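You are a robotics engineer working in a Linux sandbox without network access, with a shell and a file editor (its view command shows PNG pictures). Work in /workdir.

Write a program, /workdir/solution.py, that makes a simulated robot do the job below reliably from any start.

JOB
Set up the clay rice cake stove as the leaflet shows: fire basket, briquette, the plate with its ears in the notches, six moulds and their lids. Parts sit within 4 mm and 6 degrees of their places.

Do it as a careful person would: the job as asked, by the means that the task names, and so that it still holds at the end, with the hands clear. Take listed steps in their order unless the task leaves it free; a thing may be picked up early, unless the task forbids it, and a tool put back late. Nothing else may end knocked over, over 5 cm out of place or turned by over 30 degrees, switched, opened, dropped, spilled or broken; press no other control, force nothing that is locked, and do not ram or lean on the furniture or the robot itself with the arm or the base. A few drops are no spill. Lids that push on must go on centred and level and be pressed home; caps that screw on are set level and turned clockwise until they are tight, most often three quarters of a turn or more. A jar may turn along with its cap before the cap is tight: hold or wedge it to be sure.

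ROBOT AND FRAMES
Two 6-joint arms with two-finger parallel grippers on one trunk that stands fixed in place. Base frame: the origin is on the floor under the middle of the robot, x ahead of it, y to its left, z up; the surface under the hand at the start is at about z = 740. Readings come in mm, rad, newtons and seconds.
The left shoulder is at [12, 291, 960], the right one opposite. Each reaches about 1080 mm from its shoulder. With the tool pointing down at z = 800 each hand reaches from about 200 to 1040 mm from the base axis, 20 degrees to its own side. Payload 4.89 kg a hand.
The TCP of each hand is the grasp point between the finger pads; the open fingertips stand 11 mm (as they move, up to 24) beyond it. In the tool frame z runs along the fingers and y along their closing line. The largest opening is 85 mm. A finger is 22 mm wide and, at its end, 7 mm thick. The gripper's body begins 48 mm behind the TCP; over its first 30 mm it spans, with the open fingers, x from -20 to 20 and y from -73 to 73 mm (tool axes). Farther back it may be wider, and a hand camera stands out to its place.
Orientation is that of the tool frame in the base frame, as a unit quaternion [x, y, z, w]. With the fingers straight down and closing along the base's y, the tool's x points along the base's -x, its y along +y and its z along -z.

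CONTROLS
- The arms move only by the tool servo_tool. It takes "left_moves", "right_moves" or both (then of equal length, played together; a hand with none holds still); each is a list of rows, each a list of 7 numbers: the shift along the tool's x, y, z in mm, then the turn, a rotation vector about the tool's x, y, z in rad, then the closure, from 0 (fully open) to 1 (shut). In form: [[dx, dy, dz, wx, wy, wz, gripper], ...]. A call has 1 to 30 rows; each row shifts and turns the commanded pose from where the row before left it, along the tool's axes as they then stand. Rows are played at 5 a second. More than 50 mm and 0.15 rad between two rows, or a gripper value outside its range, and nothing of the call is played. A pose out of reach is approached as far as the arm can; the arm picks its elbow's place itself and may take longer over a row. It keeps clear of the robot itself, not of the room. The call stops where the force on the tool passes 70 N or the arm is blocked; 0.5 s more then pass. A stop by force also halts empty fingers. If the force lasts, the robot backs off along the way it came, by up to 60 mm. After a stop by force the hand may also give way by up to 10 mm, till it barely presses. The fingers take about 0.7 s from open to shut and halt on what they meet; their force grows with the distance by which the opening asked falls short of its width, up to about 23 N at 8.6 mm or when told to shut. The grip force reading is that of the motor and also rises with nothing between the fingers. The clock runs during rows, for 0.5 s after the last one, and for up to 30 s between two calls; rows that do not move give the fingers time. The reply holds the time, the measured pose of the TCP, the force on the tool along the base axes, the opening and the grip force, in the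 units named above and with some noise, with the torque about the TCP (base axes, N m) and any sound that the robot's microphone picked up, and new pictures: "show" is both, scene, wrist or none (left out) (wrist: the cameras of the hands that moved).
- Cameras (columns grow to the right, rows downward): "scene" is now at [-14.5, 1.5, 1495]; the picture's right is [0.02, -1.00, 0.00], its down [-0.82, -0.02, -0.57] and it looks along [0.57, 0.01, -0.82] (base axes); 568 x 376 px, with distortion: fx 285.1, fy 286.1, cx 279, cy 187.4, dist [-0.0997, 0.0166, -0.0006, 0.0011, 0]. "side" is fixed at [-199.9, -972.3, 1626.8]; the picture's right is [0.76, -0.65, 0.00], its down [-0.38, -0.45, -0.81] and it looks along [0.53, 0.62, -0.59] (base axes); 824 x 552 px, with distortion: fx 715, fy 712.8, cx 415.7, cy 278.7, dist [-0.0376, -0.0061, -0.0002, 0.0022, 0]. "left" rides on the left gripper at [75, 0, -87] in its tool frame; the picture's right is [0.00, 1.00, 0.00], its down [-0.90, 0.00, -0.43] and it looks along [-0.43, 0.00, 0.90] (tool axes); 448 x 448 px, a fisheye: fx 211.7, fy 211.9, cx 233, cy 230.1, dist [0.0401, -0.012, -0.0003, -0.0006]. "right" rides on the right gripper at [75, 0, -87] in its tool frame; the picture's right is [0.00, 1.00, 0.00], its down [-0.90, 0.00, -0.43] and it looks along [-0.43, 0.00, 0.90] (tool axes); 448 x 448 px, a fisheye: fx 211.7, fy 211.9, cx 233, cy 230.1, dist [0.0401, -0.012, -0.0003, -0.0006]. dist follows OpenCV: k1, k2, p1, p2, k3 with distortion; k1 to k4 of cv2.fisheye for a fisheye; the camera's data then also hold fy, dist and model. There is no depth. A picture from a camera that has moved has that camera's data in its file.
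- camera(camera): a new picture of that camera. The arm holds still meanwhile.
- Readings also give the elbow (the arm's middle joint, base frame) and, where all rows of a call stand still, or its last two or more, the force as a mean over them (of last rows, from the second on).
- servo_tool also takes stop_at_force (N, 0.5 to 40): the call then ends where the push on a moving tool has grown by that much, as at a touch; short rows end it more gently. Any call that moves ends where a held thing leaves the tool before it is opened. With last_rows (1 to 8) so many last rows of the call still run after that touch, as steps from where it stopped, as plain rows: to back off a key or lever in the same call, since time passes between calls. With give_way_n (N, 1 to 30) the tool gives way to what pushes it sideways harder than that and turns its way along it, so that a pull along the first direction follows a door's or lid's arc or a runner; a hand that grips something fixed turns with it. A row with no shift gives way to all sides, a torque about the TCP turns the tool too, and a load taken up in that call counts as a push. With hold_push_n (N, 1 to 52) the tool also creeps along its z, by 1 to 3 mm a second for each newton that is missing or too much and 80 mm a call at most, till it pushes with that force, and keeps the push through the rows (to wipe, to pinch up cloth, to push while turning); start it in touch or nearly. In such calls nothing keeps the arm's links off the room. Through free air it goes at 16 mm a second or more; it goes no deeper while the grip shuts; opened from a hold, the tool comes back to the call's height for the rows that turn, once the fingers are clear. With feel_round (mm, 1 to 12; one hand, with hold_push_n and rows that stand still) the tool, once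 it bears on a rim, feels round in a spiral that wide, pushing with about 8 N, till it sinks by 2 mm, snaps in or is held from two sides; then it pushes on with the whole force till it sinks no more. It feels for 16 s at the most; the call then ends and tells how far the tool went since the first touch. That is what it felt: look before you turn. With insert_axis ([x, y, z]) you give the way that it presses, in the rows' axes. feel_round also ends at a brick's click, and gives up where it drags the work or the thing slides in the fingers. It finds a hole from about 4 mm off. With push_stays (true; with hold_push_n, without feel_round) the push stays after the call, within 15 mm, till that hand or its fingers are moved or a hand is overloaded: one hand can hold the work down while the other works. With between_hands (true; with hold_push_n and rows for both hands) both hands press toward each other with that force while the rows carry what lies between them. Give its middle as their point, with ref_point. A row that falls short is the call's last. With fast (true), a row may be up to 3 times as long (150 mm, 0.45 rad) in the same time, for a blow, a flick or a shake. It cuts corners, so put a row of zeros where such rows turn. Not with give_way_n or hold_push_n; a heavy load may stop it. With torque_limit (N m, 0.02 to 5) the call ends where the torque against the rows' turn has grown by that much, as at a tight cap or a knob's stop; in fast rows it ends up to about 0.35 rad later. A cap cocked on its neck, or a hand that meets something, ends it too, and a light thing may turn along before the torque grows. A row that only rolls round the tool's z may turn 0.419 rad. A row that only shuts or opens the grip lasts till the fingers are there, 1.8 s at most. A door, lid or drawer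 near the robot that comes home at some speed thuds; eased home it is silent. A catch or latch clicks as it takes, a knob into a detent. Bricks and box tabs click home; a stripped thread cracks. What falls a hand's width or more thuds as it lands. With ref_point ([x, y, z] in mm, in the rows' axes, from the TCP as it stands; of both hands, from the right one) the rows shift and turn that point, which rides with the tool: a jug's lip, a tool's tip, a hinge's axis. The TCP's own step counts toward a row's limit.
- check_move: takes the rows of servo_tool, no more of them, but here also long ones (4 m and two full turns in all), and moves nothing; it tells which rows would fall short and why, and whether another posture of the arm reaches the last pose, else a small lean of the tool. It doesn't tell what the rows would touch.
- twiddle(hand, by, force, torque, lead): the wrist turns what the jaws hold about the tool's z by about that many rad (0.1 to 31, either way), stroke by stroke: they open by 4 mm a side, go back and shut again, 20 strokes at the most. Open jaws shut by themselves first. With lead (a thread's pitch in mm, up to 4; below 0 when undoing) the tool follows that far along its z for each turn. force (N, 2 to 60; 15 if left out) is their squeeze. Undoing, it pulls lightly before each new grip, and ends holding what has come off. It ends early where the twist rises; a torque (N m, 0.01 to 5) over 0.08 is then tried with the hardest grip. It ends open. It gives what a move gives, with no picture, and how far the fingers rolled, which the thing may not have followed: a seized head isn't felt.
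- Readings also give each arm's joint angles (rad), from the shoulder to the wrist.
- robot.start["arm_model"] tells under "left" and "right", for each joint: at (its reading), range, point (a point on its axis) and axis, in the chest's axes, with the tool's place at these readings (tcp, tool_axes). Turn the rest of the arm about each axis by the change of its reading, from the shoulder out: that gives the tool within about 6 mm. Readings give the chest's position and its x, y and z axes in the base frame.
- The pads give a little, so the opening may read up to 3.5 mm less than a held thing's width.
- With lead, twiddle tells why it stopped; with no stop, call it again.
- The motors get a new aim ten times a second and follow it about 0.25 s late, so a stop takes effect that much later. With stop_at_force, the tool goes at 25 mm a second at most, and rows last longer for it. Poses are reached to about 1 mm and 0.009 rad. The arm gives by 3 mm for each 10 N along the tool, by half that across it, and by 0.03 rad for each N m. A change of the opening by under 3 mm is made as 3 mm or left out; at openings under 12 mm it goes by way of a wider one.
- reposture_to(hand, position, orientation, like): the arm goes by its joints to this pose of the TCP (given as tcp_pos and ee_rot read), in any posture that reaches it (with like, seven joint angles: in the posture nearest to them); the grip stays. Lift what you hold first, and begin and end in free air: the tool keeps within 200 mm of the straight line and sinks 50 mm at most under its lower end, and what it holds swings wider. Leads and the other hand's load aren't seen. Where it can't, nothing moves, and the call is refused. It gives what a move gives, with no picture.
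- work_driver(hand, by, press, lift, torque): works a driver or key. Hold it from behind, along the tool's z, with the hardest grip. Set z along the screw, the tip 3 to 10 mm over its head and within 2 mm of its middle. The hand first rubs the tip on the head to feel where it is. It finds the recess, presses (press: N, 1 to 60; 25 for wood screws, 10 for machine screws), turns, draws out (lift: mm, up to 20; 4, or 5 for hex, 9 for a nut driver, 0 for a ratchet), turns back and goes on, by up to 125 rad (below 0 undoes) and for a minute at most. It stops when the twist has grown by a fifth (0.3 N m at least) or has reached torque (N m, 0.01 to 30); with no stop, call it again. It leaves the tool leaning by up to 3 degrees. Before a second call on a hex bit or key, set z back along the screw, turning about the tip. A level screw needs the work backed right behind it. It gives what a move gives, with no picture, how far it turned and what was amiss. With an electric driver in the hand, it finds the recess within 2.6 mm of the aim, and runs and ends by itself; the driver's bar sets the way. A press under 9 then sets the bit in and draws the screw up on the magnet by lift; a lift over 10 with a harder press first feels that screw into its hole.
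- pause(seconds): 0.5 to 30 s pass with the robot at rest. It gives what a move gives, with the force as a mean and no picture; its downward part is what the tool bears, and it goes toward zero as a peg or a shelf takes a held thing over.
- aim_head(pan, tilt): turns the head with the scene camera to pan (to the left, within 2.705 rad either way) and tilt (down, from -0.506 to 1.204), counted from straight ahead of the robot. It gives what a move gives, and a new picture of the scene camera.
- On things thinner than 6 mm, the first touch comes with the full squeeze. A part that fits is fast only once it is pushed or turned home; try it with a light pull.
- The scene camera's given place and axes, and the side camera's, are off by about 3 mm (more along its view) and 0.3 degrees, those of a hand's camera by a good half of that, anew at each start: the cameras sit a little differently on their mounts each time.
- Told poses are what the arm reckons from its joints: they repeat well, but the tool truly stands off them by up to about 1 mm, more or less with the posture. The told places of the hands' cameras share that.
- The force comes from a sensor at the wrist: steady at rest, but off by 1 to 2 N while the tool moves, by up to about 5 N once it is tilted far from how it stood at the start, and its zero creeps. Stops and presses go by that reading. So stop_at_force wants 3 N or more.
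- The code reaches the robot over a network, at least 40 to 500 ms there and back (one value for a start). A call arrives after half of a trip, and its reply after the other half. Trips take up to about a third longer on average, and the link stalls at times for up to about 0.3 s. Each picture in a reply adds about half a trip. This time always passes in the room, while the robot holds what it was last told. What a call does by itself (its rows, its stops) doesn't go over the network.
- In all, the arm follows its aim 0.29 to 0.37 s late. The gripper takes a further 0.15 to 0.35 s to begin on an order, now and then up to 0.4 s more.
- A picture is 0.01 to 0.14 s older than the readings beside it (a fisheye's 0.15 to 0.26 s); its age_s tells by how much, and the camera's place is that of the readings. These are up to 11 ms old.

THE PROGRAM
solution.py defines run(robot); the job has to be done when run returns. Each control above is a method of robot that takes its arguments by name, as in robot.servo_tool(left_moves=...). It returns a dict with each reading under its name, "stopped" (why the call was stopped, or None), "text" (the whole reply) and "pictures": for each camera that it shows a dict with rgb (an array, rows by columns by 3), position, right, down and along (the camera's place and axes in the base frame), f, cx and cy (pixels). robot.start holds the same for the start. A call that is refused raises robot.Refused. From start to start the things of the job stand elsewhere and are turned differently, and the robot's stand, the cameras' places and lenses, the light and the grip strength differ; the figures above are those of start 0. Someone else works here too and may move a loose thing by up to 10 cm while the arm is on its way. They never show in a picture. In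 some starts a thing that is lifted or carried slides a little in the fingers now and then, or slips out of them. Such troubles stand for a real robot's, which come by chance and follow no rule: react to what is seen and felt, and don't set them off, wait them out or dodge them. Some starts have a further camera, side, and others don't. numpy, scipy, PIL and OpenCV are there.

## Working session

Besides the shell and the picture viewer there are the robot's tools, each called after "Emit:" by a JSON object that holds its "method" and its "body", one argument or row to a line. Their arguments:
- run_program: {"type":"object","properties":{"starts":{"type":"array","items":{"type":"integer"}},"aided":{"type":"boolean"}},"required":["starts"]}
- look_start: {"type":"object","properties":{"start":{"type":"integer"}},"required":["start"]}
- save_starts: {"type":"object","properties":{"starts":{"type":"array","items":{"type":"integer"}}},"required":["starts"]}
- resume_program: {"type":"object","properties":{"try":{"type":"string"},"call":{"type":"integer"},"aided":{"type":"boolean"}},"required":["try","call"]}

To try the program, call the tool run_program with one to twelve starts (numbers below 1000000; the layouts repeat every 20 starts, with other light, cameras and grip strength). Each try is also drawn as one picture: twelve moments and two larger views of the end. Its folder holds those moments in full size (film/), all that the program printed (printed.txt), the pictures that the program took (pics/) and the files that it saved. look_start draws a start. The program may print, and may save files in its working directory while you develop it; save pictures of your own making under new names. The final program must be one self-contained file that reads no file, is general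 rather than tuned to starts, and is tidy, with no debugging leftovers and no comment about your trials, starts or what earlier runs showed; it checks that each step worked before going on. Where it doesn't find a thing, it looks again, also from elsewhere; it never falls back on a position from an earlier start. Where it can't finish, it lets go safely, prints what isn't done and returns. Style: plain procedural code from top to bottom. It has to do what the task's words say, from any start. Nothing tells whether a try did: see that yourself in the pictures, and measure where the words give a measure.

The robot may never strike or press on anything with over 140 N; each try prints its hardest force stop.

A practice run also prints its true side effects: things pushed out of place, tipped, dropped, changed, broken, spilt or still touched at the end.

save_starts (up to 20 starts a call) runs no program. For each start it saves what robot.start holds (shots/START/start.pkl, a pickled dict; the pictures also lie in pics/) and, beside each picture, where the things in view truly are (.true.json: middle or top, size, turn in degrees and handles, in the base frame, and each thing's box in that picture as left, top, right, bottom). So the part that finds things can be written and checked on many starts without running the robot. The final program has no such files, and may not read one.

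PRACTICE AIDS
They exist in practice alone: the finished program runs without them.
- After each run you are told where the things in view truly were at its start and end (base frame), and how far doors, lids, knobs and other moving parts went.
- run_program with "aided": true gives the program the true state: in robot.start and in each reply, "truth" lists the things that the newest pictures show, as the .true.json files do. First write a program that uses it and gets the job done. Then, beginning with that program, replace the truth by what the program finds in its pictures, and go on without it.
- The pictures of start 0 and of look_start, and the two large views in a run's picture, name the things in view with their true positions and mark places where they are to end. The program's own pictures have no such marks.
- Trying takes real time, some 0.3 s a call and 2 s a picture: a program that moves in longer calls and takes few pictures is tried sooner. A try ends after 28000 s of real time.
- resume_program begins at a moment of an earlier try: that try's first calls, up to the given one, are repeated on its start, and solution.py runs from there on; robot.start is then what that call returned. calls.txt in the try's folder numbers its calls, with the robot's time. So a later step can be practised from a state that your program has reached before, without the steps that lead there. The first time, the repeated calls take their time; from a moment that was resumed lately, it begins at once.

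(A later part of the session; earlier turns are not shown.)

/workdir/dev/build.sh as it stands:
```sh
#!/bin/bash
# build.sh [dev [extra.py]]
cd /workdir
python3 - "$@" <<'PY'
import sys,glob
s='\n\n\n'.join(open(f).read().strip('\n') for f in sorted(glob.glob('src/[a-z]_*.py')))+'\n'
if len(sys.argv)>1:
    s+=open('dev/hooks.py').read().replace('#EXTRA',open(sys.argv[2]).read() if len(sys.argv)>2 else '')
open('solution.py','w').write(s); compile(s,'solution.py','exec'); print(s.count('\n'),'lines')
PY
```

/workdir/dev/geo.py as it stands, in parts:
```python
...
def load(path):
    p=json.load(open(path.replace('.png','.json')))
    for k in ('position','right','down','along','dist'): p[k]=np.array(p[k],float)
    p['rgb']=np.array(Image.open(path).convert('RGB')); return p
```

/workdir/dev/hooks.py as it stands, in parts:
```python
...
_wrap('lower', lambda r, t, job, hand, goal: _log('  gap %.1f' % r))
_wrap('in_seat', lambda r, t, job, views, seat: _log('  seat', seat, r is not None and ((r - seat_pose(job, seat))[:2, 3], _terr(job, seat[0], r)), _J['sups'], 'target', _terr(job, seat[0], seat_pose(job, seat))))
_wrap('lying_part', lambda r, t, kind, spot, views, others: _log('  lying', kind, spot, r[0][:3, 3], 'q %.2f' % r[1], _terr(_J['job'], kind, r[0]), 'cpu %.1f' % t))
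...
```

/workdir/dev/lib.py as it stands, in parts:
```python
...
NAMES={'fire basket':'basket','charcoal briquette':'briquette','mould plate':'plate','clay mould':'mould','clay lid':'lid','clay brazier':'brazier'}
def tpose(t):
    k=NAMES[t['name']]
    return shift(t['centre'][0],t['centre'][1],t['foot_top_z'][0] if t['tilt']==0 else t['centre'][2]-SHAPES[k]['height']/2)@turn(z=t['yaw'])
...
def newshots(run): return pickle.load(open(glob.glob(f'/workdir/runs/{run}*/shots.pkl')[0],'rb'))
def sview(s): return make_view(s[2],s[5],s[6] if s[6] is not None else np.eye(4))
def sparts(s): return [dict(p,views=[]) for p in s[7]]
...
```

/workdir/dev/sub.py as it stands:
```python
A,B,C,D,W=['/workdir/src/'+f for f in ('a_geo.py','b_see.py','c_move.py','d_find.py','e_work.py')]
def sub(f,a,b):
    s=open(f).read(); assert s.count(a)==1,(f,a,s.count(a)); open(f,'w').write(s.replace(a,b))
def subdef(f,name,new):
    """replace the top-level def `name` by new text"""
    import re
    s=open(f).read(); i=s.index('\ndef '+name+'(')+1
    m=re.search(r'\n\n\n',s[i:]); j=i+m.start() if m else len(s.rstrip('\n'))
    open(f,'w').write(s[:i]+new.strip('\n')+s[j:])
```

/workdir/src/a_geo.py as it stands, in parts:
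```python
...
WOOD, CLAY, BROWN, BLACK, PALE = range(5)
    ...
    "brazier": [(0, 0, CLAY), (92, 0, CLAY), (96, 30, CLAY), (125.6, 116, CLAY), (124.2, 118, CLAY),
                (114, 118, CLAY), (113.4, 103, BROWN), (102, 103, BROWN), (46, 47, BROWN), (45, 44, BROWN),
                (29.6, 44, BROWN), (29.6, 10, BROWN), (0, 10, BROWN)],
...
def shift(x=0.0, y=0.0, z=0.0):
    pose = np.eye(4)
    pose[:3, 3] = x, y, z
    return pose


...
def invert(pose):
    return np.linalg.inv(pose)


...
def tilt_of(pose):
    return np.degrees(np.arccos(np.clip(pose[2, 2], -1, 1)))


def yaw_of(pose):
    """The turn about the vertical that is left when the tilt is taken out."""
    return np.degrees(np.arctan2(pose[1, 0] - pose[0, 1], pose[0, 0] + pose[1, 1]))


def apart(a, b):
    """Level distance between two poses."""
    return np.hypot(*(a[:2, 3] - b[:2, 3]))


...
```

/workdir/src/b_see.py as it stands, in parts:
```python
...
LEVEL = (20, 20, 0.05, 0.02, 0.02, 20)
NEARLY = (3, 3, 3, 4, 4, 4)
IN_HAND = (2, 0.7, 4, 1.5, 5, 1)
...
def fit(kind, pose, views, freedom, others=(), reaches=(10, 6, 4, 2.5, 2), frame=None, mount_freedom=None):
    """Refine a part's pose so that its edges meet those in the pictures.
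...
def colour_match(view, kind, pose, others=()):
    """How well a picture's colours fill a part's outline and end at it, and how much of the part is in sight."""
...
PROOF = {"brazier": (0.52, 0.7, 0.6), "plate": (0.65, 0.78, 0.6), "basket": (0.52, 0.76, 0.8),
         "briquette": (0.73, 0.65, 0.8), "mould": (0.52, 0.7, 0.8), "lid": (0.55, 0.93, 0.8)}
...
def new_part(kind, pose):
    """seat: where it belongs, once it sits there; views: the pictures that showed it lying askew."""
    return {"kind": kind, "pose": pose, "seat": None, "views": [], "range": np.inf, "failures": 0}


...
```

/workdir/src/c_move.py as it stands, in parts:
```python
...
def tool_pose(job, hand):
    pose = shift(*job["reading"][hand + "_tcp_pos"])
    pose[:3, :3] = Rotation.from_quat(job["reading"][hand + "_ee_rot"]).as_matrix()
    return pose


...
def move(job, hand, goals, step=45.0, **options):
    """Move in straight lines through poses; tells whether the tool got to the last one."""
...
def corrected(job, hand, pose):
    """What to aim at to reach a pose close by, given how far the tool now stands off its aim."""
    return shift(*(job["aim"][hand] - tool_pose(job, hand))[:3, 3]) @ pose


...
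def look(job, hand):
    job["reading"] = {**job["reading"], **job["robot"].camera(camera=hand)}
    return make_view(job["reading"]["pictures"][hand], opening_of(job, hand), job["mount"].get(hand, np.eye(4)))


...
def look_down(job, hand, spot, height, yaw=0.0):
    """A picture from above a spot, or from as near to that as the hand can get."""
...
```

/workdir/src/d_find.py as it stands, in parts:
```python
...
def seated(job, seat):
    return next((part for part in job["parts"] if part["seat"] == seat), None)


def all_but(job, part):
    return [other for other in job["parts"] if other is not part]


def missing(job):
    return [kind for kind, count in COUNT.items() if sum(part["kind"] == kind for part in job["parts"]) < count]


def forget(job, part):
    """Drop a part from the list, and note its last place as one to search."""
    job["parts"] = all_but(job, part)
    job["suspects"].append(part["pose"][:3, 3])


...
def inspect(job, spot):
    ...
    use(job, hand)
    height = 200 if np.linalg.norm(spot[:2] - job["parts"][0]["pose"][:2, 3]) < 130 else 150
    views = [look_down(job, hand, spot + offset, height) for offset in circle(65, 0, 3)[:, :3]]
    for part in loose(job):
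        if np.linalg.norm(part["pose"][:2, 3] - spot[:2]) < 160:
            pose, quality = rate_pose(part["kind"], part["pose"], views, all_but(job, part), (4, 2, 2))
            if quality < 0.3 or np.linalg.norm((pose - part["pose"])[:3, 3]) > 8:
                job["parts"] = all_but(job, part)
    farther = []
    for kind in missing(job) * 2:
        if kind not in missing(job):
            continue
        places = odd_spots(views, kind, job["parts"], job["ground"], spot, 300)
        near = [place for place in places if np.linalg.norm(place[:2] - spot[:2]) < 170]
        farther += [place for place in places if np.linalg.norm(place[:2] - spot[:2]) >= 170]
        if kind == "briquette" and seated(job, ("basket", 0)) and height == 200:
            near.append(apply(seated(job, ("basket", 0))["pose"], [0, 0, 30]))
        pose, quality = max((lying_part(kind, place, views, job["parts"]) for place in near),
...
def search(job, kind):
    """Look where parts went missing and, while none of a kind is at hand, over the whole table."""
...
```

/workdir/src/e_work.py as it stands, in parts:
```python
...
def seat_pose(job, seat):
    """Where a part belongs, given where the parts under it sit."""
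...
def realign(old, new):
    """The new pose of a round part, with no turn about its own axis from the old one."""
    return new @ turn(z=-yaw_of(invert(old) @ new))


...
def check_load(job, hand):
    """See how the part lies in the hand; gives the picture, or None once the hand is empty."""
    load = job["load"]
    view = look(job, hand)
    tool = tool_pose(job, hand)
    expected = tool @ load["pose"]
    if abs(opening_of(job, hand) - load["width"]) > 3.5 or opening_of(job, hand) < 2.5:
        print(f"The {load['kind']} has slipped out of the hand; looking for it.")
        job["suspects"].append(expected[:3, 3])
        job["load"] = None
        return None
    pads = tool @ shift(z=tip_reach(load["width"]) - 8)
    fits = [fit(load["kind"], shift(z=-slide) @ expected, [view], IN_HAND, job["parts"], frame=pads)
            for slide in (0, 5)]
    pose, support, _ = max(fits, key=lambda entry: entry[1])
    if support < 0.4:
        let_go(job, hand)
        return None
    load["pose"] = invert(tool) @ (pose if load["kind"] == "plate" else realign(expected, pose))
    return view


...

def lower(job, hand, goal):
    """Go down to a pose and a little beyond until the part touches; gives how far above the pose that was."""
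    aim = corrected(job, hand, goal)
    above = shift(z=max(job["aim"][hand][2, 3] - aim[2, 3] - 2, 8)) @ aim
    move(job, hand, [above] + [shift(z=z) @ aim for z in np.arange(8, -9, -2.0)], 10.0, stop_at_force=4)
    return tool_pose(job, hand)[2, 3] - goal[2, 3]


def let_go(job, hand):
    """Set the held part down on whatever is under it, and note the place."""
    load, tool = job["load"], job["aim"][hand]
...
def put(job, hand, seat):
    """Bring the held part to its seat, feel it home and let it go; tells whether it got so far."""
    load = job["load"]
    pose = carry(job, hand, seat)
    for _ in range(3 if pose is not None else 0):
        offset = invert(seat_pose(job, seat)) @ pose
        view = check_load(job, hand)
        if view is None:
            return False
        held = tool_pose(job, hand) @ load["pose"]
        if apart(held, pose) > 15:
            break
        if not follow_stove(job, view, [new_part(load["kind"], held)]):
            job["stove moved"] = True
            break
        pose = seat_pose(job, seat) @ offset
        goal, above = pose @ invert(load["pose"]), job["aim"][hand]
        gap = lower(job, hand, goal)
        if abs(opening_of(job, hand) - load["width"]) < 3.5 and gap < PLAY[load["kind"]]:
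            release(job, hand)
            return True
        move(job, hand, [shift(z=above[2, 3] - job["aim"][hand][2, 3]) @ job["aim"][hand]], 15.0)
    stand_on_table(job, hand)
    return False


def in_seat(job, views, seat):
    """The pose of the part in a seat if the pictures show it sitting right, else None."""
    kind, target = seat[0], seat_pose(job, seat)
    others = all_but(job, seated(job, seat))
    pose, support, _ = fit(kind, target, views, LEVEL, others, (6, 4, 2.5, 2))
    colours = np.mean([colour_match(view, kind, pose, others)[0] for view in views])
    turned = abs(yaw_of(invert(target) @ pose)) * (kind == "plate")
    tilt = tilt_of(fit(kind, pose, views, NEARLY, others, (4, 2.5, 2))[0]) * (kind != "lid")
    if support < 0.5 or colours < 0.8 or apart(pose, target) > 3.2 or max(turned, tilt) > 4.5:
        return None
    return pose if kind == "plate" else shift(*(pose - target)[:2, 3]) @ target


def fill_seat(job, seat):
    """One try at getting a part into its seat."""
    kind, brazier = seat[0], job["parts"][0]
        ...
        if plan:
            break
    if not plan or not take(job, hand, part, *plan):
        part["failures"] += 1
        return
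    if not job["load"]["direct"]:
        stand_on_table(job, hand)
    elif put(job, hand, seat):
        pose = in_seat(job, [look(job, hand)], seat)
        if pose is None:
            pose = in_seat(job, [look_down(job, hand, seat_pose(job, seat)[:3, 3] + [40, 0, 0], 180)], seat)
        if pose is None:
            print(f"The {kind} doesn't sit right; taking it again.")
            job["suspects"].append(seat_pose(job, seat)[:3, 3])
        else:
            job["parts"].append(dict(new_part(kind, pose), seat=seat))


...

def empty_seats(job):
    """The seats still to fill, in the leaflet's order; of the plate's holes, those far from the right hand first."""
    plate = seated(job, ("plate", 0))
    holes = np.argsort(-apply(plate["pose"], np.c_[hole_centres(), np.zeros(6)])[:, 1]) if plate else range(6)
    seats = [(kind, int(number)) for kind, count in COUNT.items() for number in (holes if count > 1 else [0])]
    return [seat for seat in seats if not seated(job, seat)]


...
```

```bash
cd /workdir/dev; python3 - <<'E'
from sub import *
import re
sub(A,'(46, 47, BROWN), (45, 44, BROWN)','(75, 67.5, BROWN), (45.5, 44, BROWN)')
def cut(f,name):
    s=open(f).read(); i=s.index('\ndef '+name+'(')+1
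    m=re.search(r'\n\n\n',s[i:]); j=i+m.end()
    open(f,'w').write(s[:i]+s[j:]); return s[i:j]
sp=cut(W,'seat_pose'); cut(W,'in_seat'); es=cut(W,'empty_seats')
ins='''def in_seat(job, views, seat):
    """The part in a seat if the pictures show it sitting right, else None."""
    kind, target = seat[0], seat_pose(job, seat)
    others = all_but(job, seated(job, seat))
    pose, support, _ = fit(kind, target, views, LEVEL, others, (6, 4, 2.5, 2))
    colours = np.mean([colour_match(view, kind, pose, others)[0] for view in views])
    turned = abs(yaw_of(invert(target) @ pose)) * (kind == "plate")
    tilt = tilt_of(fit(kind, pose, views, NEARLY, others, (4, 2.5, 2))[0]) * (kind != "lid")
    if support < 0.5 or colours < 0.8 or apart(pose, target) > 3.2 or max(turned, tilt) > 4.5:
        return None
    # What goes on top is aimed between this part's middle and the middle of its seat.
    return dict(new_part(kind, pose if kind == "plate" else shift(*(pose - target)[:2, 3] / 2) @ target), seat=seat)


'''
sub(D,'def forget(job, part):',sp+es+ins+'def forget(job, part):')
sub(D,'''    farther = []
    for kind in missing(job) * 2:''','''    for seat in empty_seats(job):
        if seat[0] == empty_seats(job)[0][0] and seat[0] in missing(job) and height == 200:
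            job["parts"] += filter(None, [in_seat(job, views, seat)])
    farther = []
    for kind in missing(job) * 2:''')
sub(W,'''        pose = in_seat(job, [look(job, hand)], seat)
        if pose is None:
            pose = in_seat(job, [look_down(job, hand, seat_pose(job, seat)[:3, 3] + [40, 0, 0], 180)], seat)
        if pose is None:
            print(f"The {kind} doesn't sit right; taking it again.")
            job["suspects"].append(seat_pose(job, seat)[:3, 3])
        else:
            job["parts"].append(dict(new_part(kind, pose), seat=seat))
''','''        part = in_seat(job, [look(job, hand)], seat)
        if part:
            job["parts"].append(part)
        else:
            job["suspects"].append(seat_pose(job, seat)[:3, 3])
''')
sub(W,'''    fits = [fit(load["kind"], shift(z=-slide) @ expected, [view], IN_HAND, job["parts"], frame=pads)
            for slide in (0, 5)]
    pose, support, _ = max(fits, key=lambda entry: entry[1])
    if support < 0.4:
        let_go(job, hand)
        return None
    load["pose"] = invert(tool) @ (pose if load["kind"] == "plate" else realign(expected, pose))
    return view
''','''    firm, slid = (fit(kind, shift(z=-slide) @ expected, [view], IN_HAND, job["parts"], frame=pads) for slide in (0, 6))
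    pose, support, _ = slid if slid[1] > firm[1] + 0.1 else firm
    if support > 0.4:
        load["pose"] = invert(tool) @ (pose if kind == "plate" else realign(expected, pose))
    elif colour_match(view, kind, expected, job["parts"])[0] < 0.8:
        load["direct"] = False
    return view
''')
sub(W,'''    load = job["load"]
    view = look(job, hand)
    tool = tool_pose(job, hand)
''','''    load = job["load"]
    kind, view, tool = load["kind"], look(job, hand), tool_pose(job, hand)
''')
sub(W,"{load['kind']}","{kind}")
sub(W,'''        if apart(held, pose) > 15:
            break''','''        if apart(held, pose) > 15 or not load["direct"]:
            break''')
subdef(W,'lower','''
def lower(job, hand, goal):
    """Go down to a pose and a little beyond until the part touches; gives how far above the pose that was."""
    top = max(job["aim"][hand][2, 3] - goal[2, 3] - 2, 18)
    for heights in ((top, 16), (15, *range(8, -9, -2))):
        aim = corrected(job, hand, goal)
        if not move(job, hand, [shift(z=z) @ aim for z in heights], 10.0, stop_at_force=4):
            break
    return tool_pose(job, hand)[2, 3] - goal[2, 3]
''')
E
sed -i "s/r is not None and ((r - seat_pose(job, seat))\[:2, 3\], _terr(job, seat\[0\], r))/r is not None and ((r['pose'] - seat_pose(job, seat))[:2, 3] * (1 + (seat[0] != 'plate')), _terr(job, seat[0], r['pose']))/" hooks.py
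cat > t25.py <<'E'
# in_seat on empty and on filled seats, in all views of the new runs
from lib import *
np.set_printoptions(precision=2,suppress=True,linewidth=200)
Rz=collections.defaultdict(list)
for run in ['010_start0','010_start6','010_start13','010_start17']:
    for s in newshots(run):
        job={'parts':sparts(s)}
        if not job['parts'] or s[6] is None or s[5]<60 and s[1]=='left' and s[5] not in(14,) and abs(s[5]-14)>1 and abs(s[5]-50)>1: continue
        if s[1]=='right' and not (s[5]>62 or 28<s[5]<42): continue
        v=sview(s)
        if apart(v['pose'],job['parts'][0]['pose'])>170: continue
        es=empty_seats(job)
        seats=[x for x in es if x[0]==es[0][0]] if es else []
        seats+=[p['seat'] for p in job['parts'] if p['seat'] and p['kind']==(es[0][0] if es else 'lid')]
        if es and es[0][0]=='basket': seats.append(('briquette',0))
        for seat in seats:
            k=seat[0]; tg=seat_pose(job,seat); others=all_but(job,seated(job,seat))
            T=[t for t in s[3] if NAMES.get(t['name'])==k and np.linalg.norm(tpose(t)[:3,3]-tg[:3,3])<6]
            if k=='briquette' and not seated(job,('basket',0)):
                b=[t for t in s[3] if t['name']=='fire basket' and t['centre'][2]>790]
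                if not b: continue
                others=others+[new_part('basket',tpose(b[0]))]
            pose,sup,_=fit(k,tg,[v],LEVEL,others,(6,4,2.5,2)); col,sh=colour_match(v,k,pose,others)
            tilt=tilt_of(fit(k,pose,[v],NEARLY,others,(4,2.5,2))[0])
            if sh>.6: Rz[k,bool(T)].append((sup,col,apart(pose,tg),tilt))
for k in sorted(Rz):
    a=np.array(Rz[k]); print(k,len(a),*['%s %s'%(n,np.percentile(a[:,i],[0,5,50,95,100])) for i,n in enumerate(['sup','col','off','tilt'])],sep='\n    ')
E
python3 t25.py
```

```text
('basket', True)
    4
    sup [0.69 0.69 0.73 0.75 0.75]
    col [0.94 0.94 0.94 0.94 0.94]
    off [0.29 0.34 0.69 0.99 1.04]
    tilt [0.17 0.2  0.5  0.73 0.76]
('briquette', False)
    4
    sup [0.44 0.45 0.48 0.57 0.58]
    col [0.98 0.98 0.99 0.99 0.99]
    off [3.92 3.94 4.2  4.5  4.52]
    tilt [0.69 0.91 2.33 3.39 3.54]
('briquette', True)
    4
    sup [0.8  0.8  0.84 0.91 0.92]
    col [1. 1. 1. 1. 1.]
    off [0.42 0.52 1.26 2.31 2.47]
    tilt [0.79 0.8  0.98 1.15 1.16]
('lid', False)
    74
    sup [0.   0.44 0.96 0.99 0.99]
    col [0.39 0.41 0.45 0.53 0.55]
    off [0.   0.05 1.63 4.26 7.14]
    tilt [0.   0.02 0.65 2.08 5.62]
('lid', True)
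    97
    sup [0.   0.79 0.94 0.99 0.99]
    col [0.99 0.99 0.99 1.   1.  ]
    off [0.   0.33 1.1  2.45 4.08]
    tilt [0.01 0.13 0.58 2.52 3.76]
('mould', False)
    36
    sup [0.02 0.1  0.18 0.27 0.3 ]
    col [0.54 0.64 0.69 0.71 0.73]
    off [2.88 2.98 3.53 4.   4.37]
    tilt [0.14 0.26 1.06 2.86 3.04]
('mould', True)
    63
    sup [0.84 0.85 0.92 0.97 0.97]
    col [0.8  0.92 0.94 0.96 0.96]
    off [0.17 0.25 0.89 2.17 2.74]
    tilt [0.02 0.1  0.41 0.78 0.94]
('plate', True)
    4
    sup [0.81 0.82 0.85 0.88 0.88]
    col [0.97 0.97 0.98 0.98 0.98]
    off [0.38 0.4  0.53 1.22 1.34]
    tilt [0.06 0.06 0.07 0.08 0.08]
```

```bash
cd /workdir/dev; python3 - <<'E'
from sub import *
sub(D,'if support < 0.5 or colours < 0.8 or','if support < PROOF[kind][0] or colours < 0.8 or')
E
cd ..; dev/build.sh dev
```

```text
1471 lines
```

Emit:
{"method": "run_program", "body": {
  "starts": [21,22,23,24,25,27,28,29],
  "aided": true
}}

```text
start 21: the program ran to its end; ended at 600 s after 268 calls; force stops 0; side effects: none; picture: runs/012_start21/film.png
truly, at the start (base frame, mm): fire basket middle [576.0, 300.0, 757.0], turned -171.0 degrees; charcoal briquette middle [610.0, 186.0, 762.0], turned 21.0 degrees; mould plate middle [777.0, 279.0, 765.0], turned -89.0 degrees; clay mould middle [869.0, -198.0, 755.0], turned -100.0 degrees; clay lid middle [649.0, -192.0, 757.0], turned 88.0 degrees; clay mould middle [838.0, -285.0, 755.0], turned -9.0 degrees; clay lid middle [671.0, -394.0, 757.0], turned 77.0 degrees; clay mould middle [958.0, -381.0, 755.0], turned 34.0 degrees; clay lid middle [842.0, -459.0, 757.0], turned 164.0 degrees; clay mould middle [739.0, -205.0, 755.0], turned 160.0 degrees; clay lid middle [539.0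, 35.0, 757.0], turned 21.0 degrees; clay mould middle [690.0, -304.0, 755.0], turned -113.0 degrees; clay lid middle [562.0, -189.0, 757.0], turned -132.0 degrees; clay mould middle [651.0, -491.0, 755.0], turned -92.0 degrees; clay lid middle [588.0, -299.0, 757.0], turned -82.0 degrees; clay brazier middle [757.0, -10.0, 799.0], turned -90.0 degrees
truly, at the end (base frame, mm): fire basket middle [757.0, -9.0, 801.0], turned -172.0 degrees; charcoal briquette middle [756.0, -10.0, 810.0], turned 21.0 degrees; mould plate middle [757.0, -10.0, 868.0], turned -90.0 degrees; clay mould middle [794.0, 53.0, 851.0], turned -99.0 degrees; clay lid middle [722.0, 53.0, 877.0], turned 73.0 degrees; clay mould middle [686.0, -10.0, 851.0], turned 20.0 degrees; clay lid middle [722.0, -72.0, 877.0], turned 75.0 degrees; clay mould middle [721.0, -72.0, 851.0], turned 109.0 degrees; clay lid middle [794.0, -72.0, 877.0], turned 164.0 degrees; clay mould middle [721.0, 52.0, 851.0], turned 26.0 degrees; clay lid middle [795.0, 53.0, 877.0], turned 51.0 degrees; clay mould middle [831.0, -10.0, 851.0], turned -156.0 degrees; clay lid middle [686.0, -10.0, 877.0], turned -132.0 degrees; clay mould middle [793.0, -73.0, 851.0], turned -120.0 degrees; clay lid middle [830.0, -10.0, 877.0], turned -52.0 degrees; bottom bearing middle [597.0, -680.0, 751.0], turned -90.0 degrees
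The lid has slipped out of the hand; looking for it.
The stove is set up.

start 22: the program ran to its end; ended at 527 s after 283 calls; force stops 0; side effects: none; picture: runs/012_start22/film.png
truly, at the start (base frame, mm): fire basket middle [405.0, 89.0, 757.0], turned -96.0 degrees; charcoal briquette middle [480.0, 246.0, 762.0], turned 143.0 degrees; mould plate middle [687.0, 340.0, 765.0], turned -3.0 degrees; clay mould middle [682.0, -236.0, 755.0], turned -100.0 degrees; clay lid middle [495.0, -191.0, 757.0], turned -123.0 degrees; clay mould middle [793.0, -287.0, 755.0], turned 84.0 degrees; clay lid middle [593.0, -357.0, 757.0], turned 106.0 degrees; clay mould middle [500.0, -486.0, 755.0], turned -16.0 degrees; clay lid middle [503.0, -342.0, 757.0], turned -69.0 degrees; clay mould middle [599.0, -480.0, 755.0], turned 166.0 degrees; clay lid middle [406.0, -54.0, 757.0], turned -72.0 degrees; clay mould middle [710.0, -319.0, 755.0], turned 79.0 degrees; clay lid middle [383.0, -412.0, 757.0], turned -176.0 degrees; clay mould middle [595.0, -231.0, 755.0], turned -152.0 degrees; clay lid middle [397.0, -250.0, 757.0], turned -96.0 degrees; clay brazier middle [607.0, -10.0, 799.0], turned -90.0 degrees
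truly, at the end (base frame, mm): fire basket middle [608.0, -10.0, 801.0], turned -96.0 degrees; charcoal briquette middle [607.0, -10.0, 810.0], turned 142.0 degrees; mould plate middle [608.0, -9.0, 868.0], turned -90.0 degrees; clay mould middle [644.0, 53.0, 851.0], turned -34.0 degrees; clay lid middle [645.0, 53.0, 877.0], turned -127.0 degrees; clay mould middle [680.0, -10.0, 851.0], turned 39.0 degrees; clay lid middle [680.0, -9.0, 877.0], turned 106.0 degrees; clay mould middle [571.0, -71.0, 851.0], turned 72.0 degrees; clay lid middle [572.0, -71.0, 877.0], turned -70.0 degrees; clay mould middle [644.0, -72.0, 851.0], turned 132.0 degrees; clay lid middle [573.0, 53.0, 877.0], turned -72.0 degrees; clay mould middle [536.0, -8.0, 851.0], turned -180.0 degrees; clay lid middle [644.0, -71.0, 877.0], turned -176.0 degrees; clay mould middle [573.0, 52.0, 851.0], turned -167.0 degrees; clay lid middle [537.0, -9.0, 877.0], turned -96.0 degrees; bottom bearing middle [447.0, -680.0, 751.0], turned -90.0 degrees
The mould has slipped out of the hand; looking for it.
The stove is set up.

start 23: the program ran to its end; ended at 890 s after 395 calls; force stops 0; side effects: none; picture: runs/012_start23/film.png
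truly, at the start (base frame, mm): fire basket middle [402.0, 213.0, 757.0], turned 9.0 degrees; charcoal briquette middle [403.0, -97.0, 762.0], turned -148.0 degrees; mould plate middle [626.0, 293.0, 765.0], turned -6.0 degrees; clay mould middle [727.0, -203.0, 755.0], turned -88.0 degrees; clay lid middle [529.0, -216.0, 757.0], turned -107.0 degrees; clay mould middle [826.0, -306.0, 755.0], turned -4.0 degrees; clay lid middle [491.0, -476.0, 757.0], turned 96.0 degrees; clay mould middle [692.0, -380.0, 755.0], turned -90.0 degrees; clay lid middle [681.0, -484.0, 757.0], turned -35.0 degrees; clay mould middle [635.0, -245.0, 755.0], turned -39.0 degrees; clay lid middle [406.0, -194.0, 757.0], turned 50.0 degrees; clay mould middle [778.0, -434.0, 755.0], turned -160.0 degrees; clay lid middle [494.0, -376.0, 757.0], turned 117.0 degrees; clay mould middle [595.0, -332.0, 755.0], turned -81.0 degrees; clay lid middle [421.0, -279.0, 757.0], turned -93.0 degrees; clay brazier middle [607.0, -10.0, 799.0], turned -90.0 degrees
truly, at the end (base frame, mm): fire basket middle [607.0, -10.0, 801.0], turned 8.0 degrees; charcoal briquette middle [452.0, 23.0, 762.0], turned 120.0 degrees; mould plate middle [626.0, 293.0, 765.0], turned -6.0 degrees; clay mould middle [727.0, -203.0, 755.0], turned -88.0 degrees; clay lid middle [529.0, -216.0, 757.0], turned -107.0 degrees; clay mould middle [826.0, -306.0, 755.0], turned -4.0 degrees; clay lid middle [491.0, -476.0, 757.0], turned 96.0 degrees; clay mould middle [692.0, -380.0, 755.0], turned -90.0 degrees; clay lid middle [681.0, -484.0, 757.0], turned -35.0 degrees; clay mould middle [635.0, -245.0, 755.0], turned -39.0 degrees; clay lid middle [406.0, -194.0, 757.0], turned 50.0 degrees; clay mould middle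 [778.0, -434.0, 755.0], turned -160.0 degrees; clay lid middle [494.0, -376.0, 757.0], turned 117.0 degrees; clay mould middle [595.0, -332.0, 755.0], turned -81.0 degrees; clay lid middle [421.0, -279.0, 757.0], turned -93.0 degrees; bottom bearing middle [447.0, -680.0, 751.0], turned -90.0 degrees
The briquette has slipped out of the hand; looking for it.
The briquette has slipped out of the hand; looking for it.
Not in place: 1 x briquette, 1 x plate, 6 x mould, 6 x lid

start 24: the program ran to its end; ended at 520 s after 264 calls; force stops 0; side effects: none; picture: runs/012_start24/film.png
truly, at the start (base frame, mm): fire basket middle [320.0, 211.0, 757.0], turned 58.0 degrees; charcoal briquette middle [311.0, 61.0, 762.0], turned 122.0 degrees; mould plate middle [521.0, 284.0, 765.0], turned 93.0 degrees; clay mould middle [683.0, -293.0, 755.0], turned -155.0 degrees; clay lid middle [402.0, -182.0, 757.0], turned -86.0 degrees; clay mould middle [505.0, -196.0, 755.0], turned 17.0 degrees; clay lid middle [402.0, -263.0, 757.0], turned -170.0 degrees; clay mould middle [587.0, -490.0, 755.0], turned -116.0 degrees; clay lid middle [414.0, -358.0, 757.0], turned -99.0 degrees; clay mould middle [610.0, -192.0, 755.0], turned -37.0 degrees; clay lid middle [316.0, -89.0, 757.0], turned 177.0 degrees; clay mould middle [517.0, -342.0, 755.0], turned 116.0 degrees; clay lid middle [308.0, -220.0, 757.0], turned -67.0 degrees; clay mould middle [454.0, -450.0, 755.0], turned 161.0 degrees; clay lid middle [327.0, -360.0, 757.0], turned 68.0 degrees; clay brazier middle [507.0, -10.0, 799.0], turned -90.0 degrees
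truly, at the end (base frame, mm): fire basket middle [507.0, -10.0, 801.0], turned 28.0 degrees; charcoal briquette middle [507.0, -10.0, 810.0], turned 106.0 degrees; mould plate middle [507.0, -11.0, 868.0], turned 90.0 degrees; clay mould middle [580.0, -10.0, 851.0], turned 132.0 degrees; clay lid middle [472.0, 52.0, 877.0], turned -132.0 degrees; clay mould middle [471.0, 50.0, 851.0], turned -133.0 degrees; clay lid middle [435.0, -9.0, 877.0], turned -155.0 degrees; clay mould middle [543.0, -73.0, 851.0], turned -147.0 degrees; clay lid middle [472.0, -74.0, 877.0], turned -100.0 degrees; clay mould middle [543.0, 52.0, 851.0], turned -7.0 degrees; clay lid middle [543.0, 51.0, 877.0], turned 177.0 degrees; clay mould middle [435.0, -11.0, 851.0], turned 132.0 degrees; clay lid middle [579.0, -11.0, 877.0], turned -84.0 degrees; clay mould middle [471.0, -73.0, 851.0], turned -124.0 degrees; clay lid middle [543.0, -73.0, 877.0], turned 84.0 degrees; bottom bearing middle [347.0, -680.0, 751.0], turned -90.0 degrees
The stove is set up.

start 25: the program ran to its end; ended at 504 s after 254 calls; force stops 0; side effects: none; picture: runs/012_start25/film.png
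truly, at the start (base frame, mm): fire basket middle [368.0, 303.0, 757.0], turned -95.0 degrees; charcoal briquette middle [355.0, 127.0, 762.0], turned -173.0 degrees; mould plate middle [570.0, 397.0, 765.0], turned 97.0 degrees; clay mould middle [691.0, -91.0, 755.0], turned 86.0 degrees; clay lid middle [464.0, -89.0, 757.0], turned -102.0 degrees; clay mould middle [594.0, -121.0, 755.0], turned 6.0 degrees; clay lid middle [460.0, -180.0, 757.0], turned -64.0 degrees; clay mould middle [649.0, -304.0, 755.0], turned 44.0 degrees; clay lid middle [444.0, -320.0, 757.0], turned -33.0 degrees; clay mould middle [751.0, -261.0, 755.0], turned -2.0 degrees; clay lid middle [381.0, -67.0, 757.0], turned 168.0 degrees; clay mould middle [571.0, -208.0, 755.0], turned 138.0 degrees; clay lid middle [319.0, -259.0, 757.0], turned 84.0 degrees; clay mould middle [624.0, -411.0, 755.0], turned 140.0 degrees; clay lid middle [351.0, -154.0, 757.0], turned 102.0 degrees; clay brazier middle [557.0, 90.0, 799.0], turned -90.0 degrees
truly, at the end (base frame, mm): fire basket middle [557.0, 90.0, 801.0], turned -95.0 degrees; charcoal briquette middle [557.0, 90.0, 810.0], turned -158.0 degrees; mould plate middle [557.0, 90.0, 868.0], turned 90.0 degrees; clay mould middle [520.0, 152.0, 851.0], turned 42.0 degrees; clay lid middle [594.0, 153.0, 877.0], turned -147.0 degrees; clay mould middle [593.0, 153.0, 851.0], turned 6.0 degrees; clay lid middle [630.0, 90.0, 877.0], turned -64.0 degrees; clay mould middle [594.0, 27.0, 851.0], turned -31.0 degrees; clay lid middle [594.0, 27.0, 877.0], turned -38.0 degrees; clay mould middle [484.0, 91.0, 851.0], turned 13.0 degrees; clay lid middle [522.0, 152.0, 877.0], turned 167.0 degrees; clay mould middle [630.0, 89.0,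 851.0], turned 121.0 degrees; clay lid middle [523.0, 27.0, 877.0], turned 69.0 degrees; clay mould middle [522.0, 28.0, 851.0], turned 166.0 degrees; clay lid middle [485.0, 90.0, 877.0], turned 117.0 degrees; bottom bearing middle [397.0, -580.0, 751.0], turned -90.0 degrees
The stove is set up.

start 27: the program ran to its end; ended at 488 s after 257 calls; force stops 0; side effects: none; picture: runs/012_start27/film.png
truly, at the start (base frame, mm): fire basket middle [330.0, 139.0, 757.0], turned 175.0 degrees; charcoal briquette middle [305.0, -56.0, 762.0], turned -145.0 degrees; mould plate middle [538.0, 262.0, 765.0], turned 83.0 degrees; clay mould middle [542.0, -327.0, 755.0], turned -177.0 degrees; clay lid middle [422.0, -236.0, 757.0], turned -89.0 degrees; clay mould middle [733.0, -302.0, 755.0], turned 111.0 degrees; clay lid middle [327.0, -444.0, 757.0], turned -65.0 degrees; clay mould middle [492.0, -521.0, 755.0], turned 22.0 degrees; clay lid middle [470.0, -415.0, 757.0], turned -107.0 degrees; clay mould middle [526.0, -238.0, 755.0], turned -112.0 degrees; clay lid middle [305.0, -159.0, 757.0], turned -109.0 degrees; clay mould middle [631.0, -259.0, 755.0], turned 34.0 degrees; clay lid middle [262.0, -258.0, 757.0], turned 37.0 degrees; clay mould middle [609.0, -436.0, 755.0], turned -23.0 degrees; clay lid middle [346.0, -245.0, 757.0], turned -1.0 degrees; clay brazier middle [507.0, -60.0, 799.0], turned -90.0 degrees
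truly, at the end (base frame, mm): fire basket middle [508.0, -60.0, 801.0], turned 175.0 degrees; charcoal briquette middle [507.0, -60.0, 810.0], turned -146.0 degrees; mould plate middle [507.0, -60.0, 868.0], turned 90.0 degrees; clay mould middle [436.0, -59.0, 851.0], turned -162.0 degrees; clay lid middle [472.0, 3.0, 877.0], turned -135.0 degrees; clay mould middle [580.0, -59.0, 851.0], turned 24.0 degrees; clay lid middle [544.0, -122.0, 877.0], turned -50.0 degrees; clay mould middle [544.0, -122.0, 851.0], turned -10.0 degrees; clay lid middle [471.0, -122.0, 877.0], turned -92.0 degrees; clay mould middle [471.0, 2.0, 851.0], turned 100.0 degrees; clay lid middle [543.0, 2.0, 877.0], turned -109.0 degrees; clay mould middle [543.0, 2.0, 851.0], turned 64.0 degrees; clay lid middle [578.0, -59.0, 877.0], turned 52.0 degrees; clay mould middle [471.0, -122.0, 851.0], turned 54.0 degrees; clay lid middle [436.0, -59.0, 877.0], turned 13.0 degrees; bottom bearing middle [347.0, -730.0, 751.0], turned -90.0 degrees
The stove is set up.

start 28: the program ran to its end; ended at 462 s after 255 calls; force stops 0; side effects: none; picture: runs/012_start28/film.png
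truly, at the start (base frame, mm): fire basket middle [336.0, 293.0, 757.0], turned -177.0 degrees; charcoal briquette middle [310.0, 90.0, 762.0], turned 63.0 degrees; mould plate middle [532.0, 342.0, 765.0], turned 82.0 degrees; clay mould middle [647.0, -139.0, 755.0], turned -119.0 degrees; clay lid middle [411.0, -144.0, 757.0], turned -92.0 degrees; clay mould middle [592.0, -240.0, 755.0], turned -90.0 degrees; clay lid middle [511.0, -286.0, 757.0], turned 160.0 degrees; clay mould middle [493.0, -412.0, 755.0], turned 7.0 degrees; clay lid middle [380.0, -382.0, 757.0], turned 120.0 degrees; clay mould middle [329.0, -195.0, 755.0], turned 175.0 degrees; clay lid middle [326.0, -95.0, 757.0], turned -135.0 degrees; clay mould middle [673.0, -294.0, 755.0], turned 95.0 degrees; clay lid middle [407.0, -254.0, 757.0], turned 84.0 degrees; clay mould middle [591.0, -429.0, 755.0], turned -63.0 degrees; clay lid middle [285.0, -296.0, 757.0], turned -137.0 degrees; clay brazier middle [507.0, 40.0, 799.0], turned -90.0 degrees
truly, at the end (base frame, mm): fire basket middle [506.0, 41.0, 801.0], turned -164.0 degrees; charcoal briquette middle [507.0, 40.0, 810.0], turned -12.0 degrees; mould plate middle [506.0, 41.0, 868.0], turned -90.0 degrees; clay mould middle [542.0, 104.0, 851.0], turned -59.0 degrees; clay lid middle [542.0, 103.0, 877.0], turned -107.0 degrees; clay mould middle [471.0, 103.0, 851.0], turned -120.0 degrees; clay lid middle [435.0, 39.0, 877.0], turned 161.0 degrees; clay mould middle [542.0, -21.0, 851.0], turned 97.0 degrees; clay lid middle [471.0, -21.0, 877.0], turned 104.0 degrees; clay mould middle [579.0, 41.0, 851.0], turned 160.0 degrees; clay lid middle [471.0, 104.0, 877.0], turned -135.0 degrees; clay mould middle [434.0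, 41.0, 851.0], turned 109.0 degrees; clay lid middle [578.0, 42.0, 877.0], turned 84.0 degrees; clay mould middle [471.0, -21.0, 851.0], turned -32.0 degrees; clay lid middle [542.0, -22.0, 877.0], turned -122.0 degrees; bottom bearing middle [347.0, -630.0, 751.0], turned -90.0 degrees
The stove is set up.

start 29: the program ran to its end; ended at 551 s after 265 calls; force stops 0; side effects: none; picture: runs/012_start29/film.png
truly, at the start (base frame, mm): fire basket middle [364.0, 395.0, 757.0], turned -96.0 degrees; charcoal briquette middle [320.0, 204.0, 762.0], turned 10.0 degrees; mould plate middle [562.0, 491.0, 765.0], turned 87.0 degrees; clay mould middle [747.0, -321.0, 755.0], turned 151.0 degrees; clay lid middle [568.0, -366.0, 757.0], turned 154.0 degrees; clay mould middle [772.0, -217.0, 755.0], turned -168.0 degrees; clay lid middle [515.0, -243.0, 757.0], turned -68.0 degrees; clay mould middle [647.0, -204.0, 755.0], turned -87.0 degrees; clay lid middle [809.0, -105.0, 757.0], turned -34.0 degrees; clay mould middle [615.0, -59.0, 755.0], turned -70.0 degrees; clay lid middle [375.0, 61.0, 757.0], turned -138.0 degrees; clay mould middle [521.0, -36.0, 755.0], turned -84.0 degrees; clay lid middle [340.0, -113.0, 757.0], turned 157.0 degrees; clay mould middle [461.0, -117.0, 755.0], turned 90.0 degrees; clay lid middle [402.0, -247.0, 757.0], turned 155.0 degrees; clay brazier middle [557.0, 140.0, 799.0], turned -90.0 degrees
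truly, at the end (base frame, mm): fire basket middle [557.0, 141.0, 801.0], turned -96.0 degrees; charcoal briquette middle [557.0, 141.0, 810.0], turned -20.0 degrees; mould plate middle [557.0, 140.0, 868.0], turned 90.0 degrees; clay mould middle [593.0, 78.0, 851.0], turned 121.0 degrees; clay lid middle [593.0, 79.0, 877.0], turned -176.0 degrees; clay mould middle [630.0, 141.0, 851.0], turned 146.0 degrees; clay lid middle [630.0, 141.0, 877.0], turned -69.0 degrees; clay mould middle [521.0, 77.0, 851.0], turned -140.0 degrees; clay lid middle [486.0, 142.0, 877.0], turned -81.0 degrees; clay mould middle [593.0, 202.0, 851.0], turned -132.0 degrees; clay lid middle [522.0, 203.0, 877.0], turned -154.0 degrees; clay mould middle [522.0, 202.0, 851.0], turned 137.0 degrees; clay lid middle [593.0, 202.0, 877.0], turned 157.0 degrees; clay mould middle [486.0, 141.0, 851.0], turned 120.0 degrees; clay lid middle [521.0, 77.0, 877.0], turned 156.0 degrees; bottom bearing middle [397.0, -530.0, 751.0], turned -90.0 degrees
The stove is set up.
```

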